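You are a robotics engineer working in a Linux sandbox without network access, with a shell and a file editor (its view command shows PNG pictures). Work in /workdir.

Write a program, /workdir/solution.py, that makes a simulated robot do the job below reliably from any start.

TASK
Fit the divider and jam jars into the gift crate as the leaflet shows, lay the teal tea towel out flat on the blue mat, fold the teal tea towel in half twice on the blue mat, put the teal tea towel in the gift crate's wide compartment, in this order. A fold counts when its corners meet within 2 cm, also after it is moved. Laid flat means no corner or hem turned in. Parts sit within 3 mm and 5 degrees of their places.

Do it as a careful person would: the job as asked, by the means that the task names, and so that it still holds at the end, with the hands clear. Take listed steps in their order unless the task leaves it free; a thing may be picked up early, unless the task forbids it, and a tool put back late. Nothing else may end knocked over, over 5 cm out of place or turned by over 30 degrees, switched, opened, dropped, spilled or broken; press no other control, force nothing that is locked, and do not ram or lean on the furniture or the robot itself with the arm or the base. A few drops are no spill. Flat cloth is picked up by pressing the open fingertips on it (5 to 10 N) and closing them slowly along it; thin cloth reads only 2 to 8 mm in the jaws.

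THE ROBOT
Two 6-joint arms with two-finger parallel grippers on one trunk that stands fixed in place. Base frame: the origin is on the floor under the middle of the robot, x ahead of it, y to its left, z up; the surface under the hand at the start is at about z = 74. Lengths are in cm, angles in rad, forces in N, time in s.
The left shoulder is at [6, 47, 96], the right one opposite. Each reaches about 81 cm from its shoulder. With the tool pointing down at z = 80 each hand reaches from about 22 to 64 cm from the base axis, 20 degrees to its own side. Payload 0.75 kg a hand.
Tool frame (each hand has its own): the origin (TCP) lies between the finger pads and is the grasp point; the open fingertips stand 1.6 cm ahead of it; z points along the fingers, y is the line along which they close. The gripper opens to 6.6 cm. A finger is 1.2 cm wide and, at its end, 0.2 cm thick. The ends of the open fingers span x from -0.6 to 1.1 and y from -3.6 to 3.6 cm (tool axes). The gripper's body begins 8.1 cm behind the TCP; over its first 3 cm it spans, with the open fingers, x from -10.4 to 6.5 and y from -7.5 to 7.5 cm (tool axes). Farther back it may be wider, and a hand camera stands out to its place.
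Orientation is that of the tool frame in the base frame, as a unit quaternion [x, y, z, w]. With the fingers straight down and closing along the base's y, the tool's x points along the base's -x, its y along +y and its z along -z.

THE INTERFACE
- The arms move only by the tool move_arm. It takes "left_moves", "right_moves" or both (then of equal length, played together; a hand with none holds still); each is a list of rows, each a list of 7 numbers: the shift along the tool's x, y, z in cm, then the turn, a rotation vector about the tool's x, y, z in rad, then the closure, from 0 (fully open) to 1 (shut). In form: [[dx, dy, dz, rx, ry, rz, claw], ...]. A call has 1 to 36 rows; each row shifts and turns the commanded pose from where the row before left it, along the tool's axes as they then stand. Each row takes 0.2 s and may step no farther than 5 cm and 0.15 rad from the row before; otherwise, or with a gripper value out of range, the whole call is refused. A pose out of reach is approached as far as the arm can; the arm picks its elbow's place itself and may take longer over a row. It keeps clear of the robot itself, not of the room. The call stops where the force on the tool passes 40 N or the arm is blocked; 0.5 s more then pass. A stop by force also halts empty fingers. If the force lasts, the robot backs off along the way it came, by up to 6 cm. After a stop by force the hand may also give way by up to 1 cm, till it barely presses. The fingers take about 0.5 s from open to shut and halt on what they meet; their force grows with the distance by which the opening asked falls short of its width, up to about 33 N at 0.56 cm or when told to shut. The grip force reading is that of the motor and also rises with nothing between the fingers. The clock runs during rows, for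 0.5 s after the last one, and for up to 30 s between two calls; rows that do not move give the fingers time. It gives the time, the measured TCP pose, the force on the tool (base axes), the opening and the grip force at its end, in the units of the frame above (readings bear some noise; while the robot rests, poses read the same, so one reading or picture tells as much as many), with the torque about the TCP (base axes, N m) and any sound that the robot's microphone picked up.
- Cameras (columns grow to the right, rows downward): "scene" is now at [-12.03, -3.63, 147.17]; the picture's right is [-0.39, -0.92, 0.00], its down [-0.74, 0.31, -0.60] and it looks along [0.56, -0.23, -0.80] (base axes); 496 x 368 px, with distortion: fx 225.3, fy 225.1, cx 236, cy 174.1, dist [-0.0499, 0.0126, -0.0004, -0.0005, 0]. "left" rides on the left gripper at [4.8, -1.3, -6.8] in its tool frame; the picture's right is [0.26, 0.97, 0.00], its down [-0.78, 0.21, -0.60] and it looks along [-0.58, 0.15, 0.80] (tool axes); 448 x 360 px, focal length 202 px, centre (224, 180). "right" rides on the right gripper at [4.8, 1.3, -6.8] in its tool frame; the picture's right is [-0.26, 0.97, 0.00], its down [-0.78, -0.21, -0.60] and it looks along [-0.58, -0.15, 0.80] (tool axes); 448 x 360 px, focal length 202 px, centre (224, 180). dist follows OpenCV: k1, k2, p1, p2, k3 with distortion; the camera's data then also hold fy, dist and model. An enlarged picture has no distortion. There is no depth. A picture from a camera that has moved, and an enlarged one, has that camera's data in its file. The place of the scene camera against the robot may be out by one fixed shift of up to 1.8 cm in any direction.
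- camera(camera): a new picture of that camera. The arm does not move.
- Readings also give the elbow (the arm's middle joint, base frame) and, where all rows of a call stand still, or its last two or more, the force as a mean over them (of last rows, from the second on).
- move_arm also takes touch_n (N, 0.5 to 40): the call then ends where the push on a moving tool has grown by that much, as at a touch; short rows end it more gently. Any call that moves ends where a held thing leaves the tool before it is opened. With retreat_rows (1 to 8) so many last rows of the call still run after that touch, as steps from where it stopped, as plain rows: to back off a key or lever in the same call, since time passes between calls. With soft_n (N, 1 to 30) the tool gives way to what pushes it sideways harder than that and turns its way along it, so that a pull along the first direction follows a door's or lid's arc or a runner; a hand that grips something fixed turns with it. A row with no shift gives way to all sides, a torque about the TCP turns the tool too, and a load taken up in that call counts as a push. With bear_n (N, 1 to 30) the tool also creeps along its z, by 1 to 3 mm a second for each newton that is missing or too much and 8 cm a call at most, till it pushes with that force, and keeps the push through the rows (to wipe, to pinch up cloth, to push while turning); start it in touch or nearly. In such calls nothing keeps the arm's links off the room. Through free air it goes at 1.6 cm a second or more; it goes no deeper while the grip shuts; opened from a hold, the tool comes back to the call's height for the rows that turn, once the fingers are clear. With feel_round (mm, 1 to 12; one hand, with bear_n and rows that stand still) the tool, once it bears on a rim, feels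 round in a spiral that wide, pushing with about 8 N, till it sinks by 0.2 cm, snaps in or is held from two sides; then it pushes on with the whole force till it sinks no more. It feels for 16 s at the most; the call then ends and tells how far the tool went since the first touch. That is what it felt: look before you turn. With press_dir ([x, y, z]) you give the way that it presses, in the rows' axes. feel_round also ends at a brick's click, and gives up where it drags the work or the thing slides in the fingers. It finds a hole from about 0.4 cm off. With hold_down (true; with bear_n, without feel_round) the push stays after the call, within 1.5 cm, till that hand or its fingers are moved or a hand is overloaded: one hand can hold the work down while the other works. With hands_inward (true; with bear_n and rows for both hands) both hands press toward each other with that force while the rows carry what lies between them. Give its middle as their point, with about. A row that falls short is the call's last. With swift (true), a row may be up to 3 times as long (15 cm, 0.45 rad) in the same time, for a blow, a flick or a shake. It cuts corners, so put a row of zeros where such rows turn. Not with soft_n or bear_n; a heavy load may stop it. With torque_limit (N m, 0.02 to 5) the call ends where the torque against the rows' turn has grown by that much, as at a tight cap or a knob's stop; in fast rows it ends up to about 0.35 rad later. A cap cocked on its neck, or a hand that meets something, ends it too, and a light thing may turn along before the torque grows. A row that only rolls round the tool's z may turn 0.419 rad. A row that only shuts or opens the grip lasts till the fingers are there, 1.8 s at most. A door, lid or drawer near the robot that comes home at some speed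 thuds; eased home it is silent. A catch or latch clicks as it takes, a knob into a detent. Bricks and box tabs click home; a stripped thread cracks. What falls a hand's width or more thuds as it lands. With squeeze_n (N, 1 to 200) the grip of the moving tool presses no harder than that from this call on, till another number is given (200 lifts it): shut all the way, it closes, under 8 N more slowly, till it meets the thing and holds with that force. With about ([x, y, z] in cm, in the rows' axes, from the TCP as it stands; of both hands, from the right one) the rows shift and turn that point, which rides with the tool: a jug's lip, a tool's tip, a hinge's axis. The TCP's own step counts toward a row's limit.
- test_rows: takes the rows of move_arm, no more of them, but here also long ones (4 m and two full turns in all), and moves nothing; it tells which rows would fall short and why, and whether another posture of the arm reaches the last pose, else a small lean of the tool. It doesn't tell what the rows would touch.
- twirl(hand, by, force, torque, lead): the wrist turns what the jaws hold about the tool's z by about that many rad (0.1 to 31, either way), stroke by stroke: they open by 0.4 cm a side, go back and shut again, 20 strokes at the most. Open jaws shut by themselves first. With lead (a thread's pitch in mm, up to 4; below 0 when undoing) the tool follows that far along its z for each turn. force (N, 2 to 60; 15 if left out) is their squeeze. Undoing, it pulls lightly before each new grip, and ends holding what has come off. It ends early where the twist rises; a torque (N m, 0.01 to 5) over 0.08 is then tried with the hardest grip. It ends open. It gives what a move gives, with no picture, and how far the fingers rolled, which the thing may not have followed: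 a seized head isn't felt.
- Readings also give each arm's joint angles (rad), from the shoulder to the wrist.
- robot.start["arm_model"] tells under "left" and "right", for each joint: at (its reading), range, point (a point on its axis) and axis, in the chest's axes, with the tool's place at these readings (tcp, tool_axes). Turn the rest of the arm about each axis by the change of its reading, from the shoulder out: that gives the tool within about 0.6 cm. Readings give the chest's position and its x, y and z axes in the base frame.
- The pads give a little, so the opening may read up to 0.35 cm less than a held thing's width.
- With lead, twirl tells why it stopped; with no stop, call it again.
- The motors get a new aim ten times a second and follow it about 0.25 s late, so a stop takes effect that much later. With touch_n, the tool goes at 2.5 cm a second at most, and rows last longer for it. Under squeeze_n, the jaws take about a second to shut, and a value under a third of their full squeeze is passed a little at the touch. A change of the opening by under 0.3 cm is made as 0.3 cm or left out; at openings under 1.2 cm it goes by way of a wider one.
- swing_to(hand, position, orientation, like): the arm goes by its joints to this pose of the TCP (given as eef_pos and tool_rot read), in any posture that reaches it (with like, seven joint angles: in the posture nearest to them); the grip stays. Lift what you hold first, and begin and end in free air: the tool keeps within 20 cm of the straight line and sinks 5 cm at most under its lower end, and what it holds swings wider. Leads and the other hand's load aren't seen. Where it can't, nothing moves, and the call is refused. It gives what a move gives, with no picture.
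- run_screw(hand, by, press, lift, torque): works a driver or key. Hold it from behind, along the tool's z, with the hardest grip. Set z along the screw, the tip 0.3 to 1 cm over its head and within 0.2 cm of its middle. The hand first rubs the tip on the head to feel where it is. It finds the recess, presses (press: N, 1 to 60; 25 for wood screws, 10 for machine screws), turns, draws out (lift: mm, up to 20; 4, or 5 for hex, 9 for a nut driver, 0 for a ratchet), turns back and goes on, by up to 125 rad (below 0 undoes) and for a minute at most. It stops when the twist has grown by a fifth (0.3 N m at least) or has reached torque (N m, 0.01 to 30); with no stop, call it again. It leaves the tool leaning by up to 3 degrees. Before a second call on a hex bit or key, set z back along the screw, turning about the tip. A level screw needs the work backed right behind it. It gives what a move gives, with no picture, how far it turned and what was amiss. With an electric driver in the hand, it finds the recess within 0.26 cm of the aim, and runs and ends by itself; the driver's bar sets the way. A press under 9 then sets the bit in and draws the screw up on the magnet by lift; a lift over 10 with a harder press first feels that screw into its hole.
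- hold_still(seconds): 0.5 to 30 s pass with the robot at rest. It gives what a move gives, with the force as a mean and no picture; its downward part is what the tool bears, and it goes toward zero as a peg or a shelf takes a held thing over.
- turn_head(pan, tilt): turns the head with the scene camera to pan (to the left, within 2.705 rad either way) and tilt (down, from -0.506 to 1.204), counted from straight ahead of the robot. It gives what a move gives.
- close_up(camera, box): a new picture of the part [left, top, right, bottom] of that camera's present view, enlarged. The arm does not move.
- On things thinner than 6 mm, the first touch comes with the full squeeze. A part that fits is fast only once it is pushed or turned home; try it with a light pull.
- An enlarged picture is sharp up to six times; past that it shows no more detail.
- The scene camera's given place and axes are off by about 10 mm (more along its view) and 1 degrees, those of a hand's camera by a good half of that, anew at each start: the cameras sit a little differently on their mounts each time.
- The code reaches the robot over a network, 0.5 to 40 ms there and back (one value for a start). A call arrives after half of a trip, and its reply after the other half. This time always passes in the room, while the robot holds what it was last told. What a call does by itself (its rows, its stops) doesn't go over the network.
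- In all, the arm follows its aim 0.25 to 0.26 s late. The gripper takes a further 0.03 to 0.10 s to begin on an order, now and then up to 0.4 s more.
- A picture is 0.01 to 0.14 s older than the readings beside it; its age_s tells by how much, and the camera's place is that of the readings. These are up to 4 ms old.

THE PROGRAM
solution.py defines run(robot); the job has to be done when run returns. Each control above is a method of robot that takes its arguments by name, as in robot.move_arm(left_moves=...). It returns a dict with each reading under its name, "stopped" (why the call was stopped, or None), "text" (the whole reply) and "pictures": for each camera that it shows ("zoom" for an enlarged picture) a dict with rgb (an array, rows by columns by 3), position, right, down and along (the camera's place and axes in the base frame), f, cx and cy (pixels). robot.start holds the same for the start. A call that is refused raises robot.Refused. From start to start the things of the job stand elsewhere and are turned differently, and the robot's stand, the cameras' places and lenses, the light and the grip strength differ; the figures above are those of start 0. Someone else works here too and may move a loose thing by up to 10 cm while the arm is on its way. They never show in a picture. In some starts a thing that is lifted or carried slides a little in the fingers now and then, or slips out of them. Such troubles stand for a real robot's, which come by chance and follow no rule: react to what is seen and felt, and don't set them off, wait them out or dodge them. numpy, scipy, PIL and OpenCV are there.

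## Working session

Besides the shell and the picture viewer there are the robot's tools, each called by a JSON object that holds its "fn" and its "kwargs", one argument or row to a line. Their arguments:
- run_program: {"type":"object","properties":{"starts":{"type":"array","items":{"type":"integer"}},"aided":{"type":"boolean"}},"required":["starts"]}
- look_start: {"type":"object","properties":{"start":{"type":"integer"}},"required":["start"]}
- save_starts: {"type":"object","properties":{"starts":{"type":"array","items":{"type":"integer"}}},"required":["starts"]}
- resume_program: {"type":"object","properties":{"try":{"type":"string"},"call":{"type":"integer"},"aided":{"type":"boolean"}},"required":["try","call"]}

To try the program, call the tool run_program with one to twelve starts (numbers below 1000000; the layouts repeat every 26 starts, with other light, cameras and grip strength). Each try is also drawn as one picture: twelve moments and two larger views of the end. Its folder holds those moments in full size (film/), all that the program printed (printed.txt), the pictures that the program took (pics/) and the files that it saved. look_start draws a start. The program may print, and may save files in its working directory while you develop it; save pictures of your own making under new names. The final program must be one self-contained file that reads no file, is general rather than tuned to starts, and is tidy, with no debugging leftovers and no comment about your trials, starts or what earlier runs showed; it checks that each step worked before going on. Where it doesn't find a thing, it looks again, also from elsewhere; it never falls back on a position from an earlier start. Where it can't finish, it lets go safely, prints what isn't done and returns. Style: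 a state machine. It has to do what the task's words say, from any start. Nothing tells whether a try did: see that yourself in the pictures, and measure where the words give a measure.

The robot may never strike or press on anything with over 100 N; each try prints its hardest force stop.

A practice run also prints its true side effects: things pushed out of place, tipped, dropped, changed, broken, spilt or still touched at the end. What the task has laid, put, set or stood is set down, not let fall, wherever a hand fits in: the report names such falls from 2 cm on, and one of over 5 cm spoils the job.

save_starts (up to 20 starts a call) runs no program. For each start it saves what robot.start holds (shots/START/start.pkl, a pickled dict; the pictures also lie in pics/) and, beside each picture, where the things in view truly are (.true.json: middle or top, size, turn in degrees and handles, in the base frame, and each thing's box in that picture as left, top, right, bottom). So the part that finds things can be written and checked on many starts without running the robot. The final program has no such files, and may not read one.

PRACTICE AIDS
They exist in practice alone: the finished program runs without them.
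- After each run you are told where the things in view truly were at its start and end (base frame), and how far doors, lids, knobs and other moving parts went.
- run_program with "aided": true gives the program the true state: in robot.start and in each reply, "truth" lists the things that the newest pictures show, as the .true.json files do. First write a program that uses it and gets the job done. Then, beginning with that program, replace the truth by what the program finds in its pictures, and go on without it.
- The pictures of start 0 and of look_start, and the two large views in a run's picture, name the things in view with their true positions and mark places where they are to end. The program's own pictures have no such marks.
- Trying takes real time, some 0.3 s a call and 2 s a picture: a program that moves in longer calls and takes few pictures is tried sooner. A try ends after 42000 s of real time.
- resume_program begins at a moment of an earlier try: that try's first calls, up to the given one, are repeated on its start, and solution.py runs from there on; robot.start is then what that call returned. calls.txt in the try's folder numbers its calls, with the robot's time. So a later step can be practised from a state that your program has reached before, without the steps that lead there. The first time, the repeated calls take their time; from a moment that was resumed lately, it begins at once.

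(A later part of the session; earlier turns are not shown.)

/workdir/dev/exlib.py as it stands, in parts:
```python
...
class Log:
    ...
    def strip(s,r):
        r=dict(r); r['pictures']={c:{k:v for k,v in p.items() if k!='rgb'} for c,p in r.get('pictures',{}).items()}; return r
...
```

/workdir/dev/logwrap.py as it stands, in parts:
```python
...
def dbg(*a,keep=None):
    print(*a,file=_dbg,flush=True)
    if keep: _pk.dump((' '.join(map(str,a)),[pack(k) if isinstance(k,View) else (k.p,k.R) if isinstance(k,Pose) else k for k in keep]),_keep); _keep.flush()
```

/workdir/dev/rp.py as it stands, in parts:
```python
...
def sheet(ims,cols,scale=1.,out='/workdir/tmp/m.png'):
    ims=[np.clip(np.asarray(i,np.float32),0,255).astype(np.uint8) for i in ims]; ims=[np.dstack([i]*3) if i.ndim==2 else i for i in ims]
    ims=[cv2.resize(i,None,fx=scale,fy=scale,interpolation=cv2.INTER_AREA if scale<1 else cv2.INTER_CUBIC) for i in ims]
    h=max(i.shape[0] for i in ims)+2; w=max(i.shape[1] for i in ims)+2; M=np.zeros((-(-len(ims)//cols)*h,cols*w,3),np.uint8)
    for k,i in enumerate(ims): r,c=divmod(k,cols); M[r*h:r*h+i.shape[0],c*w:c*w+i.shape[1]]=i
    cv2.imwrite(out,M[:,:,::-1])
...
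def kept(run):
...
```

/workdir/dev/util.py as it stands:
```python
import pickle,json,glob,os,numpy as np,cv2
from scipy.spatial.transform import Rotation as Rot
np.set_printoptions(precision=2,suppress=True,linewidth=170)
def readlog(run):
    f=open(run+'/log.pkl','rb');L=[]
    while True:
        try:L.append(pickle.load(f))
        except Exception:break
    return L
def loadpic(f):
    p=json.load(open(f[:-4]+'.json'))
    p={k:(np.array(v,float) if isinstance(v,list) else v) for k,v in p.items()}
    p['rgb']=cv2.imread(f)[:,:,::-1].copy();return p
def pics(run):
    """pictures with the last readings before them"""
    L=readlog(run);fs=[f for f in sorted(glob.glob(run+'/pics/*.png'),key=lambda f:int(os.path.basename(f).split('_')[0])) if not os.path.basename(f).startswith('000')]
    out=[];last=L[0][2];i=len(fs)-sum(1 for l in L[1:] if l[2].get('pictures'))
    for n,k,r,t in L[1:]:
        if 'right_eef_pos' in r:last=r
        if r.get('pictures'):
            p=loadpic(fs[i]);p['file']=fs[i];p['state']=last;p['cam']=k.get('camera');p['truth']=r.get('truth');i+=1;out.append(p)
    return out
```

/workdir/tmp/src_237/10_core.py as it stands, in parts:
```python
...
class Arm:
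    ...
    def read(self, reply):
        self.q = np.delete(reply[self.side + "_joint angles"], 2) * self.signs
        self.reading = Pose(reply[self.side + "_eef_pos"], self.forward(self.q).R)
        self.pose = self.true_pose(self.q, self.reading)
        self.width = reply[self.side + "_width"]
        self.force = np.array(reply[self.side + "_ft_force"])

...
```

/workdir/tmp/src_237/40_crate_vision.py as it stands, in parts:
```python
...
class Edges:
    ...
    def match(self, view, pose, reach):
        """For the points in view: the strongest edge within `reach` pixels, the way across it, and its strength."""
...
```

```bash
cd /workdir && cat src/10_core.py src/90_main.py
```

```text
import itertools
import re

import cv2
import numpy as np
from scipy import ndimage
from scipy.optimize import least_squares, linear_sum_assignment, minimize
from scipy.spatial.transform import Rotation

TABLE_Z = 74.0
UP = np.array([0.0, 0.0, 1.0])


class Retry(Exception):
    """A step did not work; the state machine decides what to try next."""


def first_that_works(plan, options):
    for option in options[:-1]:
        try:
            return plan(option)
        except Retry:
            pass
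    return plan(options[-1])


# ---------------------------------------------------------------- geometry

def unit(v):
    v = np.asarray(v, float)
    return v / (np.linalg.norm(v, axis=-1, keepdims=True) + 1e-12)


def dist(a, b):
    return float(np.linalg.norm(np.subtract(a, b)))


def wrap(angle):
    return (angle + np.pi) % (2 * np.pi) - np.pi


def heading(v):
    return float(np.arctan2(v[1], v[0]))


def along(angle):
    return np.array([np.cos(angle), np.sin(angle)])


def across(v):
    return np.array([-v[1], v[0]])


def at(xy, z):
    xy = np.asarray(xy, float)[..., :2]
    return np.concatenate([xy, np.broadcast_to(z, xy.shape[:-1])[..., None]], axis=-1)


def turn(rotvec):
    return Rotation.from_rotvec(rotvec).as_matrix()


def rotvec_of(matrix):
    return Rotation.from_matrix(matrix).as_rotvec()


def rot_y(angle):
    c, s = np.cos(angle), np.sin(angle)
    return np.array([[c, 0, s], [0, 1, 0], [-s, 0, c]])


def rot_z(angle):
    c, s = np.cos(angle), np.sin(angle)
    return np.array([[c, -s, 0], [s, c, 0], [0, 0, 1]])


def pointing_down(yaw, lean=(0.0, 0.0)):
    """Tool axes with the hand camera facing `yaw`; the fingertips lean toward the vector `lean` by its length."""
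    return turn([lean[1], -lean[0], 0.0]) @ rot_z(yaw) @ np.diag([-1.0, 1.0, -1.0])


class Pose:
    """A rigid frame: origin p and axes R (columns)."""

    def __init__(self, p=(0.0, 0.0, 0.0), R=np.eye(3)):
        self.p, self.R = np.array(p, float), np.array(R, float)

    def __matmul__(self, other):
        return Pose(self.p + self.R @ other.p, self.R @ other.R)

    def __call__(self, points):
        return np.asarray(points, float) @ self.R.T + self.p

    def inv(self):
        return Pose(-self.R.T @ self.p, self.R.T)

    def shifted(self, by):
        return Pose(self.p + by, self.R)

    def raised(self, height):
        return self.shifted(height * UP)

    def nudged(self, x):
        """This frame turned by x[:3] and shifted by x[3:], both in its own axes."""
        return self @ Pose(x[3:], turn(x[:3]))

    def offset_from(self, other):
        d = other.inv() @ self
        return np.r_[rotvec_of(d.R), d.p]

    @property
    def yaw(self):
        return heading(self.R[:, 0])

    @property
    def tilt(self):
        return float(np.arccos(np.clip(self.R[2, 2], -1, 1)))


# ---------------------------------------------------------------- arms

UPPER_ARM = np.array([5.955, 0.0, 30.0])
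FOREARM, HAND_LENGTH = 30.0, 19.97
FINGERTIP = 1.5
FULL_OPENING = 6.6
JOINT_LOW = np.array([-2.9, -1.7, 0.50, -2.0, 0.15, -3.0])
JOINT_HIGH = np.array([2.9, 1.18, 3.0, 2.0, 2.14, 3.0])
JOINT_FRICTION = np.array([0.0025, 0.019, 0.007, 0.0025, 0.004, 0.0035])
JOINT_SAG = np.array([0.0, -0.025, -0.005, 0.0, 0.0, 0.0])
MAX_LEAN = 0.7
MAX_ROWS = 36


class Arm:
    """Kinematics and state of one arm. Its joints trail the command by sag and friction, which it learns and leads."""

    def __init__(self, side, start):
        self.side = side
        model = start["arm_model"][side]
        self.shoulder = np.add(start["chest position"], model["point"][1])
        mirror = np.sign(model["axis"][0][2])
        self.signs = np.array([mirror, 1, 1, mirror, 1, mirror])
        self.claw, self.adrift = 0.0, False
        self.offsets, self.base, self.mount = np.zeros(6), np.zeros(3), None
        self.read(start)
        self.goal = self.command = self.reading
        self.way, self.lag = np.zeros(6), np.c_[JOINT_SAG, JOINT_FRICTION]
        self.doubt = np.array([np.diag([0.01, 0.3 * f]) ** 2 for f in JOINT_FRICTION])

    def forward(self, q):
        upper = rot_z(q[0]) @ rot_y(q[1])
        fore = upper @ rot_y(q[2])
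        R = fore @ rot_z(q[3]) @ rot_y(q[4]) @ rot_z(q[5])
        return Pose(self.shoulder + self.base + upper @ UPPER_ARM + FOREARM * fore[:, 2] + HAND_LENGTH * R[:, 2], R)

    def inverse(self, pose):
        w = pose.p - HAND_LENGTH * pose.R[:, 2] - self.shoulder - self.base
        upper, crank = np.linalg.norm(UPPER_ARM), np.arctan2(UPPER_ARM[0], UPPER_ARM[2])
        bend = np.arccos(np.clip((w @ w - upper ** 2 - FOREARM ** 2) / (2 * upper * FOREARM), -1, 1))
        lift = np.arctan2(np.hypot(w[0], w[1]), w[2]) - np.arctan2(FOREARM * np.sin(bend),
                                                                   upper + FOREARM * np.cos(bend))
        q = [heading(w), lift - crank, bend + crank]
        m = (rot_z(q[0]) @ rot_y(q[1] + q[2])).T @ pose.R
        return np.array(q + [np.arctan2(m[1, 2], m[0, 2]), np.arccos(np.clip(m[2, 2], -1, 1)),
                             np.arctan2(m[2, 1], -m[2, 0])])

    def margin(self, pose):
        """How far (rad) the nearest joint stays from its end at this pose; below zero it is out of reach."""
        q = self.inverse(pose) - self.offsets
        return float(np.minimum(q - JOINT_LOW, JOINT_HIGH - q).min())

    def true_pose(self, q, reading):
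        """Where the tool is at these motor readings, once the joints' offsets are allowed for."""
        return self.forward(q + self.offsets).shifted(reading.p - self.forward(q).p + self.base)

    def read(self, reply):
        self.q = np.delete(reply[self.side + "_joint angles"], 2) * self.signs
        self.reading = Pose(reply[self.side + "_eef_pos"], self.forward(self.q).R)
        self.pose = self.true_pose(self.q, self.reading)
        self.width = reply[self.side + "_width"]
        self.force = np.array(reply[self.side + "_ft_force"])

    @property
    def tip(self):
        return self.pose([0.0, 0.0, FINGERTIP])

    @property
    def yaw(self):
        return heading(-self.pose.R[:, 0])

    def reach(self, tip, yaw, lean=(0.0, 0.0), level=False, margin=0.03):
        """The pose with the fingertips at `tip`, leaning outward as far as the reach needs (None if it is too far).

        With `level` it leans only about the closing line, so that both fingertips stay at one height."""
        way = unit(np.subtract(tip, self.shoulder)[:2])
        if level:
            way = along(yaw) * np.sign(along(yaw) @ way)
        for more in np.arange(0.0, MAX_LEAN, 0.02):
            R = pointing_down(yaw, more * way + lean)
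            pose = Pose(tip - FINGERTIP * R[:, 2], R)
            if self.margin(pose) > margin and self.inverse(pose)[2] > np.interp(more, [0, 0.35, 0.6], [1.1, 1.0, 0.6]):
                return pose
        return None

    def within_reach(self, pose):
        """This pose or, if the arm cannot take it, one that leans differently about the fingertips."""
        return pose if self.margin(pose) > 0 else self.reach(pose(FINGERTIP * UP), heading(-pose.R[:, 0])) or pose

    def loads(self):
        """The factors on each joint's sag and friction at the goal; the shoulder's grow with the reach."""
        factors = np.c_[np.ones(6), self.way]
        extension = dist(self.goal([0, 0, -12])[:2], self.shoulder[:2]) / 50
        factors[1] *= [extension, 0.3 + 0.7 * extension]
        return factors

    def learn_lag(self):
        """After a move through free air: a Kalman update of each joint's sag and friction from what it fell short by."""
        h = self.loads()
        ph = np.einsum("jab,jb->ja", self.doubt, h)
        gain = ph / (np.sum(ph * h, axis=1) + 0.002 ** 2)[:, None]
        self.lag = self.lag + gain * (self.inverse(self.goal) - self.inverse(self.pose))[:, None]
        self.doubt = self.doubt - gain[:, :, None] * ph[:, None]

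    def line(self, a, b, count):
        """Poses on the straight line from a to b, turning the way the joints would."""
        qa, qb = self.inverse(a), self.inverse(b)
        return [Pose(a.p + t * (b.p - a.p), self.forward(qa + t * (qb - qa)).R)
                for t in np.arange(1, count + 1) / count]

    def steps(self, a, b, step):
        spin = np.abs(self.inverse(b) - self.inverse(a))
        angle = max(np.linalg.norm(rotvec_of(a.R.T @ b.R)), spin[5] - spin[0])
        return max(1, int(np.ceil(max(dist(a.p, b.p) / step, angle / min(0.11, 0.06 * step)))))

    def commands(self, poses):
        """The commands under which the tool passes through these poses."""
        commands, q = [], self.inverse(self.pose)
        self.doubt = self.doubt + np.diag([0.0015 + 0.0002 * dist(self.pose.p, poses[-1].p), 0.0]) ** 2
        for self.goal in poses:
            need = self.inverse(self.goal) - q
            self.way = np.where(np.abs(need) > 0.001, np.sign(need), self.way)
            q = q + need
            commands.append(self.forward(q - self.offsets + np.sum(self.lag * self.loads(), axis=1)).shifted(-self.base))
        return commands

    def rows(self, commands, claws):
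        """Gives (row, command after it) for each row that it takes to pass through these commands."""
        rows, here = [], self.command
        for there, claw in zip(commands, claws):
            x = there.offset_from(here)
            parts = int(max(np.linalg.norm(x[:3]) / 0.149, np.linalg.norm(x[3:]) / 4.95)) + 1
            for k in range(parts):
                row = [*turn(-x[:3] * k / parts) @ x[3:] / parts, *x[:3] / parts, claw]
                rows.append(([float(v) for v in row], here.nudged(x * (k + 1) / parts)))
            here = there
        return rows


def claw_for(opening):
    return float(np.clip(1 - opening / FULL_OPENING, 0, 1))


class Body:
    """The robot's two arms and head."""

    def __init__(self, robot):
        self.robot = robot
        self.left, self.right = Arm("left", robot.start), Arm("right", robot.start)
        self.arms = (self.left, self.right)
        self.reply = robot.start

    def note(self, reply):
        self.reply = reply
        for arm in self.arms:
            arm.read(reply)
        return reply

    def send(self, rows, **options):
        """Plays {arm: rows}; gives the reason if that was stopped."""
        count = max(len(r) for r in rows.values())
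        rows = {arm: r + [([0.0] * 6 + r[-1][0][6:], r[-1][1])] * (count - len(r)) for arm, r in rows.items()}
        done = 0
        while done < count:
            part = {arm: r[done:done + MAX_ROWS] for arm, r in rows.items()}
            reply = self.note(self.robot.move_arm(**{arm.side + "_moves": [row for row, _ in r]
                                                     for arm, r in part.items()}, **options))
            stopped, short = reply["stopped"], [arm for arm in rows if f"{arm.side} hand out of reach" in reply["text"]]
            row = re.search(r"row (\d+)", stopped or "")
            played = int(row.group(1)) if row else min(MAX_ROWS, count - done)
            for arm, r in part.items():
                before = r[played - 2][1] if played > 1 else arm.command
                arm.claw, arm.command = r[played - 1][0][6], r[played - 1][1]
                if stopped:
                    way = unit(arm.command.p - before.p)
                    arm.command = arm.command.shifted(way * (way @ (arm.reading.p - arm.command.p)))
            if stopped: dbg('STOP', stopped[:110], [arm.width for arm in rows])  # DBG
            if short: dbg('STOP short (block)', re.findall('can: (.*)', reply['text']))  # DBG
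            if short or stopped and "left the tool" not in stopped:
                for arm in rows:
                    arm.command, arm.adrift = arm.command if stopped else arm.commands([arm.pose])[0], True
                return stopped or "a pose was out of reach"
            done += played
        return None

    def move(self, routes, step=3.5, opening=None, free=True, **options):
        """Takes each arm of {arm: [poses]} through its poses on straight lines, all in step. A `free` move is to
        meet nothing; any other gives the reason if it was stopped."""
        paths = {arm: [] for arm in routes}
        last = {arm: arm.pose for arm in routes}
        for goals in zip(*routes.values()):
            count = max(arm.steps(last[arm], goal, step) for arm, goal in zip(routes, goals))
            for arm, goal in zip(routes, goals):
                paths[arm] += arm.line(last[arm], goal, count)
                last[arm] = goal
        stopped = self.send({arm: arm.rows(arm.commands(path),
                                           itertools.repeat(arm.claw if opening is None else claw_for(opening)))
                             for arm, path in paths.items()}, **options)
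        if free and stopped:
            raise Retry("a hand was held up on its way")
        for arm in routes:
            if free and not arm.adrift:
                arm.learn_lag()
        return stopped

    def go(self, arm, *poses, **options):
        return self.move({arm: poses}, **options)

    def grip(self, arms, opening, count=1, wait=0, **options):
        """Brings the fingers to this opening over `count` rows."""
        claws = {arm: [*np.linspace(arm.claw, claw_for(opening), count + 1)[1:], *[claw_for(opening)] * wait]
                 for arm in arms}
        return self.send({arm: arm.rows([arm.command] * len(c), c) for arm, c in claws.items()}, **options)

    def press(self, arm, force, shifts, openings, **options):
        """Bears down with this force while the tool passes through the shifts and the fingers through the openings."""
        start = arm.command
        rows = arm.rows([start.shifted(shift) for shift in shifts], [claw_for(w) for w in openings])
        return self.send({arm: rows}, bear_n=force, press_dir=(start.R.T @ -UP).tolist(), **options)

    def jump(self, arm, goal):
        """Commands a nearby pose outright, so that the command is known again after a press or a stop."""
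        command = arm.commands([goal])[0]
        try:
            self.note(self.robot.swing_to(hand=arm.side, position=command.p.tolist(),
                                          orientation=Rotation.from_matrix(command.R).as_quat().tolist()))
        except self.robot.Refused:
            dbg('STOP swing refused (block)')  # DBG
            arm.command, arm.adrift = arm.commands([arm.pose])[0], True
            self.go(arm, goal, free=False)
        else:
            arm.command, arm.adrift = command, False
            arm.learn_lag()


# ---------------------------------------------------------------- the job

STEPS = ("fit the divider", "fit the jars", "lay the towel out flat", "fold the towel", "fold the towel again",
         "put the towel in the crate")

# state: (how often it may be entered, the state that follows when it runs into trouble)
STATES = {"set_up": (3, "set_up"),
          "leaflet": (3, "leaflet"),
          "check_crate": (36, "check_crate"),
          "place_divider": (8, "check_crate"),
          "check_divider": (16, "check_crate"),
          "stand_divider": (6, "check_crate"),
          "place_jars": (12, "check_crate"),
          "check_strays": (16, "check_crate"),
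          "drag_jar": (6, "check_crate"),
          "stand_jar": (8, "check_crate"),
          "check_towel": (45, "check_towel"),
          "spread": (9, "check_towel"),
          "untuck": (18, "check_towel"),
          "smooth": (27, "check_towel"),
          "first_fold": (3, "check_towel"),
          "second_fold": (4, "check_towel"),
          "slide_back": (4, "check_towel"),
          "put_away": (4, "check_towel"),
          "check_packed": (3, "check_packed")}


class Job(Folder):
    """The state machine. The checking states look at what has been done so far and name the step that is due."""

    def __init__(self, robot):
        super().__init__(robot)
        self.visits, self.done, self.smoothings, self.divider_seated = dict.fromkeys(STATES, 0), 0, 0, False

    def may_enter(self, state):
        return self.visits[state] < STATES[state][0]

    def due(self, done, state):
        self.done = done
        return state

    def set_up(self):
        self.park(opening=FULL_OPENING)
        self.aim_head((-0.05, -0.15, 0.05)[self.visits["set_up"] - 1])
        for arm in self.arms:
            self.calibrate(arm)
            self.park(arm)
        self.recentre()
        return "leaflet"

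    def leaflet(self):
        self.read_plan()
        return "check_crate"

    def check_crate(self):
        self.survey_crate()
        self.divider_fitted = self.divider_seated and in_slots(self.divider)
        if not self.divider_fitted:
            return self.due(0, "place_divider" if self.divider and not self.visits["place_divider"] else "check_divider")
        self.strays = [colour for colour in self.plan if colour in self.strays or colour not in self.lids]
        if self.strays or self.loose_jars():
            return self.due(1, "check_strays" if self.strays else "place_jars")
        return self.due(2, "check_towel")

    def place_divider(self):
        self.fit_divider()
        self.divider_seated = True
        return "check_crate"

    def check_divider(self):
        self.sight_divider()
        self.divider_seated = in_slots(self.divider)
        if self.divider_seated:
            return "check_crate"
        leans, crowded = self.divider.tilt > 0.25, self.room_beside_divider(0) < 4.6
        return "stand_divider" if self.divider.tilt < 1 and (leans or crowded) else "place_divider"

    def stand_divider(self):
        self.right_divider()
        return "check_crate"

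    def place_jars(self):
        for colour in self.loose_jars():
            if colour not in self.strays:
                self.strays.append(colour)
                self.fit_jar(colour)
                self.strays.remove(colour)
        return "check_crate"

    def check_strays(self):
        """A stray is a jar that is missing or gave trouble. One that lies on the floor waits for the standing ones."""
        for colour in self.strays:
            self.sight_jar(colour)
        self.strays = sorted((c for c in self.strays if not stands(self.lids[c])), key=lambda c: -self.lids[c].p[2])
        if not self.strays:
            return "place_jars"
        lid = self.lids[self.strays[0]]
        if lies_on_floor(lid) and len(self.loose_jars()) > len(self.strays):
            return "place_jars"
        return "drag_jar" if lies_on_floor(lid) and np.linalg.norm(way_off_walls(lid)) > 1.3 else "stand_jar"

    def drag_jar(self):
        self.drag_off_walls(self.strays[0])
        return "check_crate"

    def stand_jar(self):
        self.stand_up(self.strays[0])
        return "check_crate"

    def check_towel(self):
        cloth = self.survey_towel()
        if self.done >= 4 and cloth.is_folded(2):
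            return self.due(5, "slide_back" if self.too_far_left() > 0 else "put_away")
        if self.done >= 3 and cloth.is_folded(1):
            return self.due(4, "second_fold")
        tucked = bool(cloth.dog_ears())
        if cloth.is_flat(short=0.8 + 0.25 * self.smoothings, uneven=1.2 + 0.15 * self.smoothings) and not tucked:
            return self.due(3, "first_fold")
        if cloth.is_flat(short=4.5, uneven=4.5) and self.smoothings < 3 - tucked:
            return self.due(2, "untuck" if tucked else "smooth")
        if self.done >= 3: return None  # DBG
        return self.due(2, "spread")

    def spread(self):
        self.smoothings = 0
        self.spread_further()
        return "check_towel"

    def untuck(self):
        self.unroll_corner()
        self.survey_towel()
        return "smooth"

    def smooth(self):
        self.smoothings += 1
        self.pull_taut()
        return "check_towel"

    def first_fold(self):
        self.fold_lengthwise()
        return "check_towel"

    def second_fold(self):
        self.fold_crosswise()
        return "check_towel"

    def slide_back(self):
        self.slide_right()
        return "check_towel"

    def put_away(self):
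        self.survey_crate()
        self.stow()
        return "check_packed"

    def check_packed(self):
        self.park()
        self.survey_crate()
        stowed = self.search(self.shows_stowed_towel, self.crate.p[:2], (20, 20), (TABLE_Z, TABLE_Z + LID_TOP))
        dbg_crate(self)  # DBG
        return self.due(1 if self.loose_jars() else 6 if stowed else 5, None)

    def let_go_safely(self):
        if self.held:
            self.put_back()
        elif self.done >= 2:
            self.put_cloth_down()

    def insist(self, action):
        for _ in range(3):
            try:
                return action()
            except (Retry, self.robot.Refused) as trouble:
                print(trouble)

    def work(self):
        state = "set_up"
        state = getattr(self, 'first_state', state)  # DBG
        while state and self.may_enter(state):
            dbg_state(self, state)  # DBG
            if state == getattr(self, 'until', 0): return  # DBG
            self.visits[state] += 1
            try:
                state = getattr(self, state)()
            except (Retry, self.robot.Refused) as trouble:
                print(f"{state}: {trouble}")
                dbg('RETRY', state, trouble)  # DBG
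                if getattr(self, 'once', 0): return  # DBG
                self.insist(self.let_go_safely)
                state = STATES[state][1]
        self.insist(lambda: self.park(opening=FULL_OPENING))
        print("Not done: " + ", ".join(STEPS[self.done:]) if self.done < len(STEPS) else "Done.")


def run(robot):
    Job(robot).work()
```

```bash
cd /workdir && ls runs | tail -80 | tr '\n' ' '; echo; grep -n -E "state|pinch|behind" runs/238_start50/dbg.txt | tail -32 | cut -c1-160
```

```text
215_start36 215_start37 215_start38 215_start41 215_start48 216_start38 217_start38 218_start38 219_start38 220_start15 221_start15 222_start15 223_start38 224_start38 225_start15 226_start15 226_start32 226_start38 226_start41 226_start5 227_start15 227_start32 227_start38 227_start41 227_start5 227_start7 228_start15 228_start32 228_start38 228_start41 228_start5 228_start7 229_start11 229_start2 229_start20 229_start38 229_start41 229_start7 230_start16 230_start2 230_start209 230_start3 230_start41 230_start524 230_start7 231_start2 231_start209 231_start3 231_start32 231_start41 231_start7 232_start3 233_start32 234_start7 235_start2 236_start41 237_start1 237_start12 237_start17 237_start20 237_start23 237_start5 237_start524 237_start9 238_start33 238_start39 238_start40 238_start42 238_start43 238_start44 238_start45 238_start46 238_start47 238_start49 238_start50 238_start51 239_start47 240_start47 241_start47 242_start47 
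83:pinch left 1.46 [0.08 0.04 0.19] lean 0.00
95:pinch right 0.24 [0.85 0.04 0.1 ] lean 0.12
97:pinch left 0.41 [ 0.03 -0.74  0.08] lean 0.40
114:pinch left 0.24 [ 0.19 -0.08  0.15] lean 0.00
116:pinch right 0.24 [ 0.13 -0.02  0.07] lean 0.00
129:pinch left 1.5 [ 0.14 -0.74  0.17] lean 0.00
134:pinch 0.27 [35.3  40.5  74.41]
158:pinch left 1.53 [0.05 0.24 0.37] lean 0.06
170:pinch right 6.05 [ 0.56 -0.3  -0.01] lean 0.25
173:pinch pin [-0.14 -0.09  0.51] margin 0.31
174:pinch 0.34 [36.47 -2.43 75.12]
177:  behind 0.78
191:pinch right 6.05 [ 0.36 -0.76 -0.01] lean 0.25
194:pinch pin [ 0.06 -0.48  0.5 ] margin 0.31
195:pinch 0.44 [35.69 -2.92 75.14]
198:  behind 0.00
```

```bash
cd /workdir && cat dev/res.py dev/mk.sh; cat dev/tw.py | head -120; cat tmp/run
```

```text
def run(robot):
    A=open('/workdir/tmp/run').readline().split()[2:]
    g,g.first_state=last(robot,Job); g.visits=dict.fromkeys(STATES,0)
    g.smoothings=0; d={'untuck':2,'smooth':2,'spread':2,'first_fold':3,'second_fold':4,'put_away':5,'slide_back':5}
    if g.first_state in d: g.done,g.first_state=d[g.first_state],'check_towel'
    elif not hasattr(g,'done'): g.done=0
    g.once='once' in A; g.halt='halt' in A; [exec(a,globals(),dict(g=g)) for a in A if '=' in a]; g.work()
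#!/bin/bash
# mk.sh eN [extra files]
cd /workdir; e=$1; shift; cat src/[0-9]*.py dev/logwrap.py "$@" dev/$e.py > solution.py
def truth_towel(g):
    t=g.robot.thing('towel'); return t and np.array(t['own_corners'])
def dbg_towel(g,tag,pic=True):
    if not g.robot.start.get('truth'): return
    if pic: g.survey(*(((45,0),(25,35)) if g.right.tip[1]>-30 or g.right.width>1 else (g.crate.p[:2],(20,20))),(TABLE_Z,TABLE_Z+25*(tag in('hang',))))
    t=g.robot.thing('towel')
    if t: dbg('T',g.robot.n,tag,'w',g.left.width,g.right.width,'top',t['top_z'],'open',t['lies_open'],*(['box',t['corners']] if t['lies_open']<.33 else []),t['own_corners'],'gaps',gaps(t['own_corners']))
def gaps(c):
    return [g for g in (round(dist(c[i],c[j]),1) for i,j in((0,1),(2,3),(0,3),(1,2),(0,2),(1,3))) if g<15]
def dbg_cloth(g):
    C=g.cloth; P,size=C.rectangle()
    dbg('  rect',P.p[:2],round(P.yaw,2),size,'flaw %.2f'%C.flaw(P,size),keep=(C.top.astype(np.uint8),C.points[0,0],C.outline,truth_towel(g)))
def see2(g,tag):
    g.survey_towel(); dbg_towel(g,tag,False); snap(g,'see%d'%g.robot.n); dbg_cloth(g)
def boot(robot,cls):
    r=_Log(robot); g=cls(r); g.park(opening=6.6); g.aim_head(-0.05)
    for a in g.arms: g.calibrate(a); g.park(a)
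    g.recentre(); g.survey_crate(); return g
def see(g,tag):
    C=g.survey_towel(); dbg_towel(g,tag,False); snap(g,'see%d'%g.robot.n); oc=truth_towel(g)
    P,size=C.rectangle(); Q,_=C.rectangle(TOWEL)
    dbg('  rect',P.p[:2],round(P.yaw,2),size,'flaw %.2f %.2f'%(C.flaw(P,size),C.flaw(Q,TOWEL)),keep=(C.top.astype(np.uint8),C.points[0,0],C.outline,oc)); dbg('  view',keep=(_last[0],g.mat,C.points[[0,-1],[0,-1]],oc))
    name=lambda c:'' if oc is None else '%d/%.1f'%(np.argmin(np.linalg.norm(oc[:,:2]-c.p,axis=1)),np.linalg.norm(oc[:,:2]-c.p,axis=1).min())
    pairs=g.corner_pairs()
    dbg('  pairs',[('%.2f'%s,name(a),name(b)) for s,a,b in pairs[:3]])
    return pairs
def dbg_hand(g,arm,tag=''):
    if not g.robot.start.get('truth'): return
    v=g.survey(arm.tip[:2],(8,8),(TABLE_Z,arm.tip[2]+2)).rgb.astype(np.uint8)
    h=g.robot.close_up(camera=arm.side,box=[104,50,344,242])['pictures']['zoom']['rgb']
    dbg('  hand',tag,keep=(cv2.resize(v,(330,245)),cv2.resize(h,(305,245))))
def _plain(o):
    if isinstance(o,np.ndarray) or o is None or isinstance(o,(str,int,float,bool,np.generic)): return o
    if isinstance(o,(list,tuple)): return type(o)(map(_plain,o))
    if isinstance(o,dict): return {k:_plain(v) for k,v in o.items() if k!='pictures'}
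    return ('@obj',type(o).__name__,{k:('@arm',v.side) if k=='arm' else _plain(v) for k,v in o.__dict__.items() if k not in('robot','arms')})
def _live(o,g=None):
    if isinstance(o,tuple) and o and isinstance(o[0],str) and o[0]=='@arm': return getattr(g,o[1])
    if isinstance(o,tuple) and o and isinstance(o[0],str) and o[0]=='@obj':
        c=globals()[o[1]]; x=c.__new__(c); x.__dict__.update({k:_live(v,g) for k,v in o[2].items()}); return x
    if isinstance(o,(list,tuple)): return type(o)(_live(v,g) for v in o)
    if isinstance(o,dict): return {k:_live(v,g) for k,v in o.items()}
    return o
def snap(g,tag,*extra):
    c,g.cloth=g.cloth,None; _pk.dump((_plain(g),_plain(extra)),open(f'snap_{tag}.pkl','wb')); g.cloth=c; dbg('SNAP',tag,'call',g.robot.n)
def restore(robot,run,tag,cls):
    s,extra=_pk.load(open(f'/workdir/runs/{run}/snap_{tag}.pkl','rb')); g=_live(s); g.__class__=cls; g.robot=_Log(robot); g.arms=(g.left,g.right)
    [a.__dict__.setdefault('adrift',False) for a in g.arms]; g.robot.start=dict(g.robot.start,truth=g.robot.start.get('truth') or [1]); return (g,*_live(extra,g))
def variant():
    p='/workdir/tmp/variant'; n=int(open(p).read()); open(p,'w').write(str(n+1)); dbg('VARIANT',n); return n

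_last=[None]; _sv=Rig.survey
def _survey(s,*a,**k):
    v=_sv(s,*a,**k); _last[0]=v; return v
Rig.survey=_survey

def dbg_crate(g):
    v=g.survey(g.crate.p[:2],(18,18),(TABLE_Z,TABLE_Z+7)); dbg_towel(g,'stowed',False)
    R=g.right; c=g.crate([WIDE_X,0,0]); g.go(R,R.reach(at(c[:2]-[8,0],TABLE_Z+22),0,(-.3,0)),opening=6.6); h=g.look(R)
    dbg('  hand','crate',keep=(cv2.resize(v.rgb.astype(np.uint8),(330,245)),cv2.resize(h.rgb.astype(np.uint8),(305,245)))); dbg('  crateviews',keep=(v,h,g.crate))
    t=g.robot.thing('towel')
    if t: dbg('T local',g.crate.inv()(np.array(t['own_corners']+t['corners'])).round(1).tolist())
def last(robot,cls):
    q=open('/workdir/tmp/run').read().split('\n'); run,tag=q[0].split()[:2]
    if len(q)>1 and q[1].strip(): open('/workdir/tmp/run','w').write('\n'.join(q[1:]))
    dbg('FROM',run,tag); return restore(robot,run,tag,cls)
def dbg_state(g,state):
    dbg('STATE',state,g.robot.n); snap(g,'%d'%g.robot.n,state)
_st=Folder.survey_towel
def _survey_towel(g,*a,**k):
    C=_st(g,*a,**k); dbg_towel(g,'see',False); dbg_cloth(g); dbg('  edges',*[np.round(e,1) for e in C.edges()]); dbg('  view',keep=(_last[0],g.mat,C.points[[0,-1],[0,-1]],truth_towel(g))); return C
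Folder.survey_towel=_survey_towel
NAMES=dict(red='strawberry',yellow='quince',green='gooseberry',pink='rhubarb',purple='blackberry')
def dbg_jar(g,colour,near,lid,views):
    t=g.robot.thing(NAMES[colour]) if g.robot.start.get('truth') else None
    dbg('JAR',colour,len(views),'near',g.crate.inv()(near).round(1),lid and (g.crate.inv()(lid.p).round(1),round(np.degrees(lid.tilt))),'true',t and (g.crate.inv()(t['centre']).round(1),t['tilt'],lid and (lid([0,0,-3.4])-t['centre']).round(1)),keep=(near,g.crate,t,*views))
def dbg_div(g,D,views):
    t=g.robot.thing('divider') if g.robot.start.get('truth') else None; L=D and g.crate.inv()@D
    dbg('DIV',g.robot.n,D and (L([0,0,-2.4]).round(1),round(np.degrees(np.arctan2(L.R[0,2],L.R[2,2]))),L.R[[0,2],1].round(2),round(locate_toppled_divider.dbg[1])),'true',t and (g.crate.inv()(t['centre']).round(1),t['tilt']),keep=(g.crate,t,*views))
_seat=Packer.seat
def _seat2(g,*a):
    h=_seat(g,*a)
    if g.right.width<2 and g.robot.start.get('truth') and not getattr(g,'divider_fitted',0):
        t,c=g.robot.thing('divider'),g.robot.thing('gift crate')
        if t and c: dbg('  true div',level_pose(c['centre'][:2],np.radians(c['yaw'])).inv()(t['centre']).round(2),t['tilt'],'reckoned',g.carried([0,0,-2.4]).round(2))
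    return h
Packer.seat=_seat2
231_start41 126 g.until='place_jars'
```

```bash
cd /workdir && cat > dev/wd.py <<'E'
import glob,re
rows=[]
for d in sorted(glob.glob('runs/*/dbg.txt'),key=lambda s:int(s.split('/')[1].split('_')[0])):
    L=open(d).read().split('\n'); w2=None; w=None; st=None; mid=[]
    for l in L:
        m=re.match(r'STATE (\w+)',l)
        if m: st=m.group(1)
        m=re.match(r'pinch (\d\.\d+) \[',l)
        if m:
            if st=='second_fold': w2=float(m.group(1))
            else: w=float(m.group(1))
        m=re.match(r'pinch (left|right) (\d\.\d+) ',l)
        if m and st=='first_fold': mid.append(float(m.group(2)))
        m=re.match(r'\s+behind (\S+)',l)
        if m: rows.append((d.split('/')[1],mid[-2:],w2,w,float(m.group(1))))
for r in sorted(rows,key=lambda r:r[3] or 0): print(*r)
E
python3 dev/wd.py | head -60; python3 dev/wd.py | wc -l
```

```text
167_start9 [] None None 0.0
167_start9 [] None None 0.0
168_start11 [0.4, 0.25] None None 0.0
168_start11 [0.4, 0.25] None None 0.0
168_start2 [0.41, 0.26] None None 0.0
168_start2 [0.41, 0.26] None None 0.0
168_start4 [0.27, 0.23] None None 0.0
168_start4 [0.27, 0.23] None None 0.0
168_start12 [0.28, 0.53] None None 0.0
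168_start12 [0.28, 0.53] None None 0.0
168_start6 [0.23, 0.26] None None 0.0
168_start6 [0.23, 0.26] None None 0.0
168_start1 [0.26, 0.28] None None 0.0
168_start0 [0.25, 0.43] None None 0.0
168_start0 [0.25, 0.43] None None 0.0
168_start5 [0.25, 0.25] None None 0.0
168_start7 [0.2, 0.24] None None 0.0
168_start7 [0.2, 0.24] None None 0.0
168_start3 [0.23, 0.23] None None 0.0
168_start3 [0.23, 0.23] None None 0.0
182_start5 [] 0.25 None 0.0
185_start15 [0.25, 0.27] 0.23 None 0.02
185_start22 [0.24, 0.26] 0.24 None 0.0
185_start17 [0.24, 0.25] 0.24 None 0.0
185_start16 [0.26, 0.26] 0.16 None 0.93
185_start16 [0.26, 0.26] 0.28 None 0.0
185_start9 [0.21, 0.24] 0.24 None 0.01
185_start13 [0.2, 0.24] 0.24 None 0.05
185_start19 [0.25, 0.25] 0.25 None 0.0
187_start22 [] 0.29 None 0.16
188_start17 [] 0.25 None 0.27
189_start14 [0.26, 0.24] 0.19 None 0.84
189_start14 [0.26, 0.24] 0.16 None 0.84
189_start14 [0.26, 0.24] 0.26 None 0.21
189_start24 [0.22, 0.23] 0.25 None 0.15
189_start16 [0.26, 0.25] 0.26 None 0.12
189_start20 [0.47, 0.25] 0.25 None 0.18
189_start25 [0.24, 0.24] 0.24 None 0.19
189_start17 [0.22, 0.27] 0.22 None 0.33
189_start17 [0.22, 0.27] 0.28 None 0.31
189_start17 [0.22, 0.27] 0.25 None 0.37
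189_start17 [0.22, 0.27] 0.27 None 0.38
189_start1 [0.25, 0.26] 0.28 None 0.18
189_start18 [0.46, 0.27] 0.3 None 0.13
189_start10 [0.39, 0.24] 0.3 None 0.0
189_start23 [0.25, 0.25] 0.29 None 0.15
205_start15 [0.23, 0.25] 0.25 None 0.01
185_start17 [0.24, 0.25] 0.24 0.29 0.52
238_start42 [0.23, 0.23] 0.29 0.32 0.69
185_start17 [0.24, 0.25] 0.24 0.34 0.94
210_start21 [0.25, 0.25] 0.25 0.34 0.33
238_start50 [0.24, 0.24] 0.27 0.34 0.78
185_start22 [0.24, 0.26] 0.24 0.35 0.0
189_start10 [0.39, 0.24] 0.3 0.36 0.0
210_start7 [0.46, 0.26] 0.24 0.37 0.0
210_start20 [0.28, 0.25] 0.28 0.37 0.0
219_start38 [0.24, 0.24] 0.31 0.37 0.0
189_start25 [0.24, 0.24] 0.24 0.38 0.0
215_start35 [0.26, 0.26] 0.26 0.38 0.0
238_start42 [0.23, 0.23] 0.29 0.38 0.0
98
```

```bash
cd /workdir && python3 dev/wd.py | tail -50 | awk '{print $(NF-1)}' | sort | uniq -c | tr '\n' ';'; echo; sed -n 160,205p runs/238_start50/dbg.txt | cut -c1-260; sed -n 283,298p src/70_folder.py
```

```text
      1 0.32;      3 0.34;      1 0.35;      1 0.36;      3 0.37;      4 0.38;      4 0.39;      3 0.4;      4 0.41;      7 0.42;      8 0.43;      3 0.44;      1 0.45;      2 0.46;      2 0.47;      1 0.48;      2 0.49;
STATE check_towel 292
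SNAP 292 call 292
T 295 see w 1.53 2.52 top 75.7 open 0.26 box [[45.9, 16.6, 75.1], [29.0, 15.8, 75.0], [30.3, -6.6, 74.4], [47.3, -5.4, 74.1]] [[30.2, -6.3, 74.6], [30.3, -6.6, 74.4], [30.6, -6.0, 74.3], [30.5, -6.3, 74.1]] gaps [0.4, 0.4, 0.6, 0.7, 0.6, 0.5]
  rect [38.22  5.08] 1.63 [23.19 16.75] flaw 0.63
  edges [16.1 16.9] [22.7 22.5] 0.6
  view
STATE put_away 295
SNAP 295 call 295
crate 0.99 [-0.01  0.01 -0.02]
  strayed 0.0
pinch right 6.05 [ 0.56 -0.3  -0.01] lean 0.25
  hand 
  hand scooped
pinch pin [-0.14 -0.09  0.51] margin 0.31
pinch 0.34 [36.47 -2.43 75.12]
  hand shut
T 315 held w 0.0 0.34 top 78.0 open 0.25 box [[45.9, 16.4, 75.3], [29.0, 15.7, 75.1], [30.5, -6.6, 75.4], [45.3, -5.8, 74.1]] [[30.6, -6.3, 75.7], [30.5, -6.6, 75.4], [30.8, -6.0, 74.6], [30.5, -6.3, 74.1]] gaps [0.4, 0.7, 1.6, 1.0, 1.2, 1.3]
  behind 0.78
T 320 lifted w 0.0 0.27 top 90.1 open 0.21 box [[45.3, 15.5, 74.7], [28.9, 13.4, 75.9], [29.9, -7.5, 74.1], [37.4, -6.6, 75.2]] [[28.9, 2.3, 88.6], [29.0, 1.0, 88.3], [31.6, -2.1, 87.0], [29.9, -7.5, 74.1]] gaps [1.3, 14.1, 4.2, 5.4]
  hand 
RETRY put_away the fingers missed a layer of the towel
STATE check_towel 325
SNAP 325 call 325
T 328 see w 0.0 2.52 top 77.5 open 0.26 box [[45.4, 15.6, 74.4], [28.8, 15.0, 74.2], [29.5, -7.2, 74.1], [45.6, -6.8, 74.1]] [[31.3, -7.4, 74.4], [31.7, -7.7, 74.3], [33.3, -7.7, 74.2], [29.5, -7.2, 74.1]] gaps [0.5, 3.8, 1.8, 1.6, 2.0, 2.3]
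  rect [37.86  4.22] 1.61 [22.28 17.22] flaw 0.69
  edges [16.3 16.6] [22.2 22. ] 0.7
  view
STATE put_away 328
SNAP 328 call 328
crate 0.99 [-0.01  0.   -0.01]
  strayed 0.0
pinch right 6.05 [ 0.36 -0.76 -0.01] lean 0.25
  hand 
  hand scooped
pinch pin [ 0.06 -0.48  0.5 ] margin 0.31
pinch 0.44 [35.69 -2.92 75.14]
  hand shut
T 348 held w 0.0 0.44 top 78.6 open 0.24 box [[45.2, 15.5, 74.6], [28.8, 14.4, 74.2], [31.0, -7.6, 77.3], [45.6, -6.0, 74.1]] [[30.8, -7.3, 77.2], [31.0, -7.6, 77.3], [32.6, -7.1, 77.3], [30.7, -7.2, 74.2]] gaps [0.4, 3.6, 3.0, 1.7, 1.8, 3.1]
  behind 0.00
T 353 lifted w 0.0 0.37 top 90.9 open 0.15 box [[44.9, 13.1, 74.3], [28.4, 11.0, 74.1], [29.1, -0.5, 87.6], [43.4, -3.1, 86.0]] [[29.7, 1.1, 90.5], [29.9, 0.9, 90.5], [31.7, 0.2, 90.1], [29.1, -0.5, 87.6]] gaps [0.3, 3.7, 3.4, 2.0, 2.2, 3.3]
  hand 
T 359 hang w 0.0 0.37 top 109.4 open 0.07 box [[32.6, -28.1, 100.2], [31.6, -32.9, 88.9], [44.4, -36.7, 102.0], [47.8, -28.8, 88.2]] [[32.5, -29.5, 109.4], [32.7, -29.7, 109.4], [34.2, -31.1, 109.0], [31.2, -31.6, 106.6]] gaps [0.3, 3.9, 3.7, 2.1, 2.4, 3.7]
T 361 down w 0.0 0.48 top 80.8 open 0.23 box [[30.9, -33.3, 76.3], [28.1, -53.7, 77.0], [42.3, -56.7, 75.4], [47.3, -35.7, 75.0]] [[28.8, -51.2, 80.7], [28.9, -51.8, 80.5], [30.7, -52.5, 80.2], [28.1, -53.7, 77.0]] gaps [0.6, 4.3, 4.5, 2.0, 2.4, 4.1]
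  hand 
STATE check_packed 365
SNAP 365 call 365
            spots = {arm: np.clip(arm.tip[:2], place - (13, 15), place + (0, 22)) for arm in arms}
            self.move({arm: [arm.reach(at(xy, z), arm.yaw) or arm.pose for z in (arm.tip[2] + 1, CLOTH_Z + 1.2)]
                       for arm, xy in spots.items()}, step=1.5, free=False)
            self.grip(arms, 4, count=5)

    # -- spreading

    def slide_corner(self, arm, corner, goal):
        """Wipes a corner over the mat under the fingertips, which leaves no crease in it."""
        spin = wrap(heading(corner.p - goal) - heading(corner.inward))
        stops = [(corner.p + t * (goal - corner.p), 0, spin * t) for t in np.linspace(0, 1, 27)]
        grips = self.corner_grips(arm, corner, stops, [(1, 1)])
        if not grips:
            raise Retry("the towel is out of reach")
        grip, grip.bite, self.fetched = grips[0], 1.5, goal
        self.stroke([{arm: self.held_corner(grip, *stop)} for stop in stops], [1.5] * len(stops), 4)
```

```bash
cd /workdir && cat dev/rp.py dev/hv.py; cat dev/logwrap.py | head -60
```

```text
"""Offline helpers: load the sources, replay a logged run."""
import glob,os,pickle,json,sys,numpy as np,cv2
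sys.path.insert(0,'/workdir/dev')
from util import readlog,loadpic
for _f in sorted(glob.glob('/workdir/src/[0-9]*.py')): exec(compile(open(_f).read(),_f,'exec'))
np.set_printoptions(precision=2,suppress=True,linewidth=170)
class End(Exception): pass
class Replay:
    class Refused(Exception): pass
    def __init__(s,run):
        s.L=readlog(run); s.start=s.L[0][2]; s.n=0
        fs=[f for f in sorted(glob.glob(run+'/pics/*.png'),key=lambda f:int(os.path.basename(f).split('_')[0])) if not os.path.basename(f).startswith('000')]
        ns=[n for n,l in enumerate(s.L) if n and l[2].get('pictures')]; s.files=dict(zip(ns,fs[len(fs)-len(ns):]))
    def __getattr__(s,name):
        def f(**k):
            s.n+=1
            if s.n>=len(s.L) or s.L[s.n][0]!=name: raise End(s.n,name)
            r=dict(s.L[s.n][2]); s.truth=r.get('truth')
            if r.get('pictures'): r['pictures']={c:dict(p,rgb=cv2.imread(s.files[s.n])[:,:,::-1].copy()) for c,p in r['pictures'].items()}
            return r
        return f
def data(run):
    D=pickle.load(open(run+'/data.pkl','rb'))
    for k,v in D.items():
        if isinstance(v,dict) and 'rgb' in v: D[k]=View(v)
    D['hand']=[View(v) for v in D.get('hand',[])]
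    return D
def sheet(ims,cols,scale=1.,out='/workdir/tmp/m.png'):
    ims=[np.clip(np.asarray(i,np.float32),0,255).astype(np.uint8) for i in ims]; ims=[np.dstack([i]*3) if i.ndim==2 else i for i in ims]
    ims=[cv2.resize(i,None,fx=scale,fy=scale,interpolation=cv2.INTER_AREA if scale<1 else cv2.INTER_CUBIC) for i in ims]
    h=max(i.shape[0] for i in ims)+2; w=max(i.shape[1] for i in ims)+2; M=np.zeros((-(-len(ims)//cols)*h,cols*w,3),np.uint8)
    for k,i in enumerate(ims): r,c=divmod(k,cols); M[r*h:r*h+i.shape[0],c*w:c*w+i.shape[1]]=i
    cv2.imwrite(out,M[:,:,::-1])
def dots(im,px,col=(255,0,0),r=1):
    im=np.ascontiguousarray(im,np.float32).copy()
    for u in np.reshape(px,(-1,2)): cv2.circle(im,tuple(np.clip(u,-999,9999).round().astype(int).tolist()),r,col,-1)
    return im

def dbg(*a,keep=None): print(*a)
def kept(run):
    f=open(run+'/keep.pkl','rb'); out=[]
    while 1:
        try: tag,items=pickle.load(f)
        except EOFError: return out
        def un(k):
            if isinstance(k,dict) and 'rgb' in k: v=View(k); v.clear=k['clear'].astype(np.float32); return v
            return Pose(*k) if isinstance(k,tuple) and len(k)==2 and np.shape(k[1])==(3,3) else k
        out.append((tag,[un(k) for k in items]))
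"""hv.py RUNPREFIX [cols] [scale] [slice]: pictures kept by dbg_hand"""
exec(open('/workdir/dev/rp.py').read())
ims=[]
for run in sorted(glob.glob('/workdir/runs/%s'%(sys.argv[1]+'*'*('start' not in sys.argv[1])))):
    row=[]
    for tag,k in kept(run):
        if 'hand' not in tag: continue
        im=np.ascontiguousarray(np.hstack(k)); cv2.putText(im,run.split('start')[1]+' %d'%len(row)+tag[6:],(3,14),0,.5,(0,0,255),2); row.append(im)
    ims+=eval('row[%s]'%sys.argv[4]) if len(sys.argv)>4 else row
sheet(ims,int(sys.argv[2]) if len(sys.argv)>2 else 3,float(sys.argv[3]) if len(sys.argv)>3 else .7)


import pickle as _pk, time as _tm
np.set_printoptions(precision=2, suppress=True, linewidth=170)
class _Log:
    def __init__(s, robot):
        s.r = robot; s.start = robot.start; s.Refused = robot.Refused; s.f = open('log.pkl', 'wb'); s.n = 0
        s.truth = robot.start.get('truth')
        _pk.dump(('start', {}, s.strip(robot.start), 0), s.f)
    def strip(s, r):
        r = dict(r); r['pictures'] = {c: {k: v for k, v in p.items() if k != 'rgb'} for c, p in r.get('pictures', {}).items()}; return r
    def __getattr__(s, name):
        def f(**k):
            t = _tm.time(); s.n += 1; r = getattr(s.r, name)(**k); s.truth = r.get('truth')
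            _pk.dump((name, k, s.strip(r), _tm.time() - t), s.f); s.f.flush(); return r
        return f
    def thing(s, name):
        return min((t for t in s.truth or [] if name in t['name']), key=lambda t: len(t['name']), default=None)

def pack(v): return dict(rgb=v.rgb.astype(np.uint8),f=v.f,cx=v.centre[0],cy=v.centre[1],position=v.pose.p,right=v.pose.R[:,0],down=v.pose.R[:,1],along=v.pose.R[:,2],clear=v.clear>0)
_dbg=open('dbg.txt','w'); _keep=open('keep.pkl','wb')
def dbg(*a,keep=None):
    print(*a,file=_dbg,flush=True)
    if keep: _pk.dump((' '.join(map(str,a)),[pack(k) if isinstance(k,View) else (k.p,k.R) if isinstance(k,Pose) else k for k in keep]),_keep); _keep.flush()
```

```bash
cd /workdir && cat > dev/sc.py <<'E'
exec(open('/workdir/dev/rp.py').read())
ims=[]
for r in sys.argv[2:]:
    for tag,k in kept('/workdir/runs/'+r):
        if tag.strip()=='hand '+sys.argv[1] :
            im=np.ascontiguousarray(np.hstack(k)); cv2.putText(im,r+tag[6:],(3,14),0,.5,(0,0,255),2); ims.append(im)
sheet(ims,2,1.0)
E
python3 dev/sc.py scooped 238_start50 238_start42 210_start21 238_start44 238_start45
```

```text
(no output)
```

View /workdir/tmp/m.png

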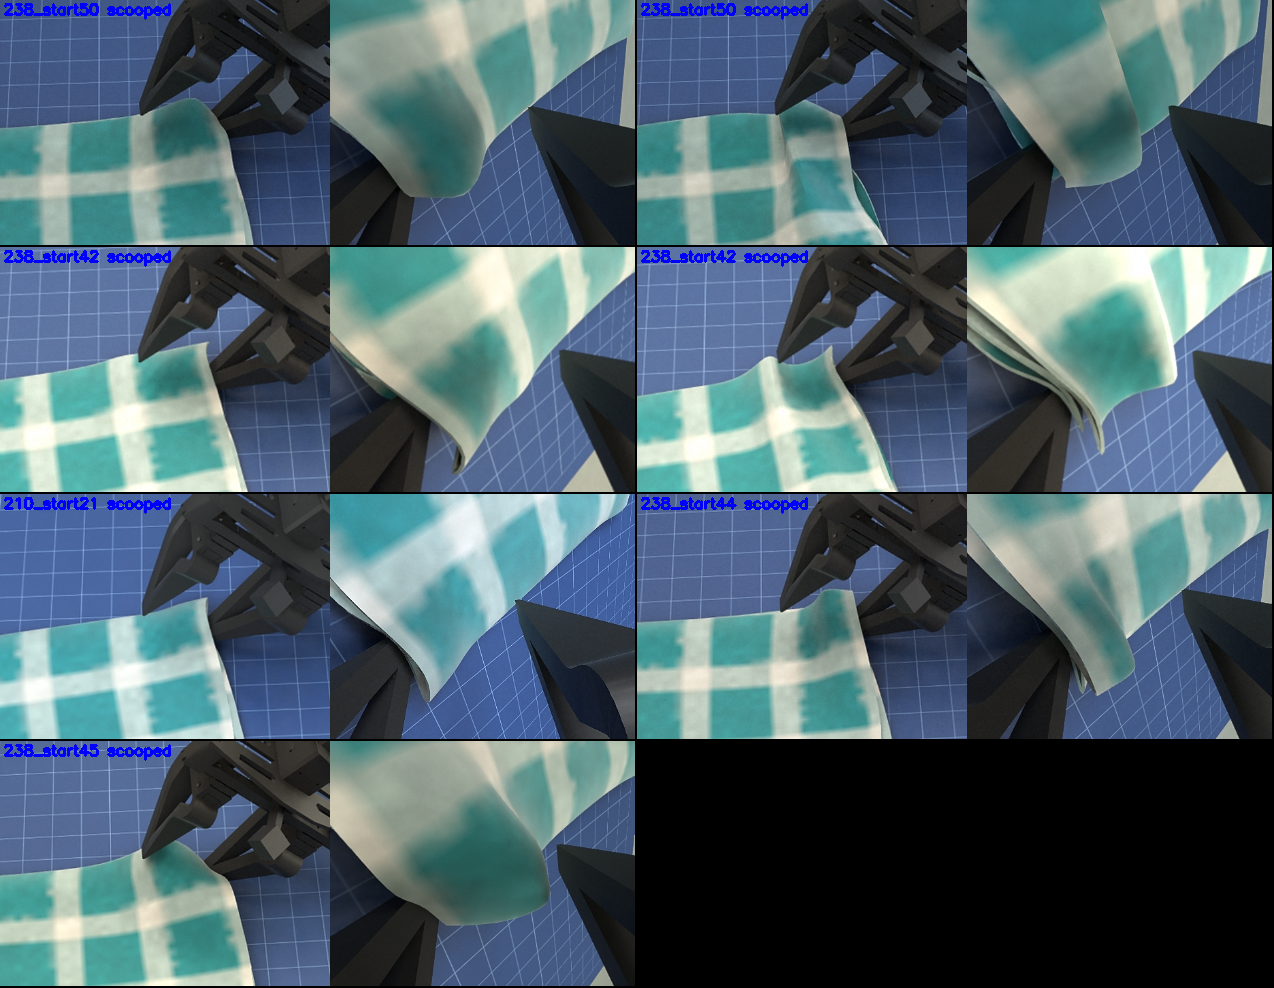

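```bash
cd /workdir && python3 dev/sc.py shut 238_start50 238_start42 210_start21 238_start44 238_start45 238_start46
```

```text
(no output)
```

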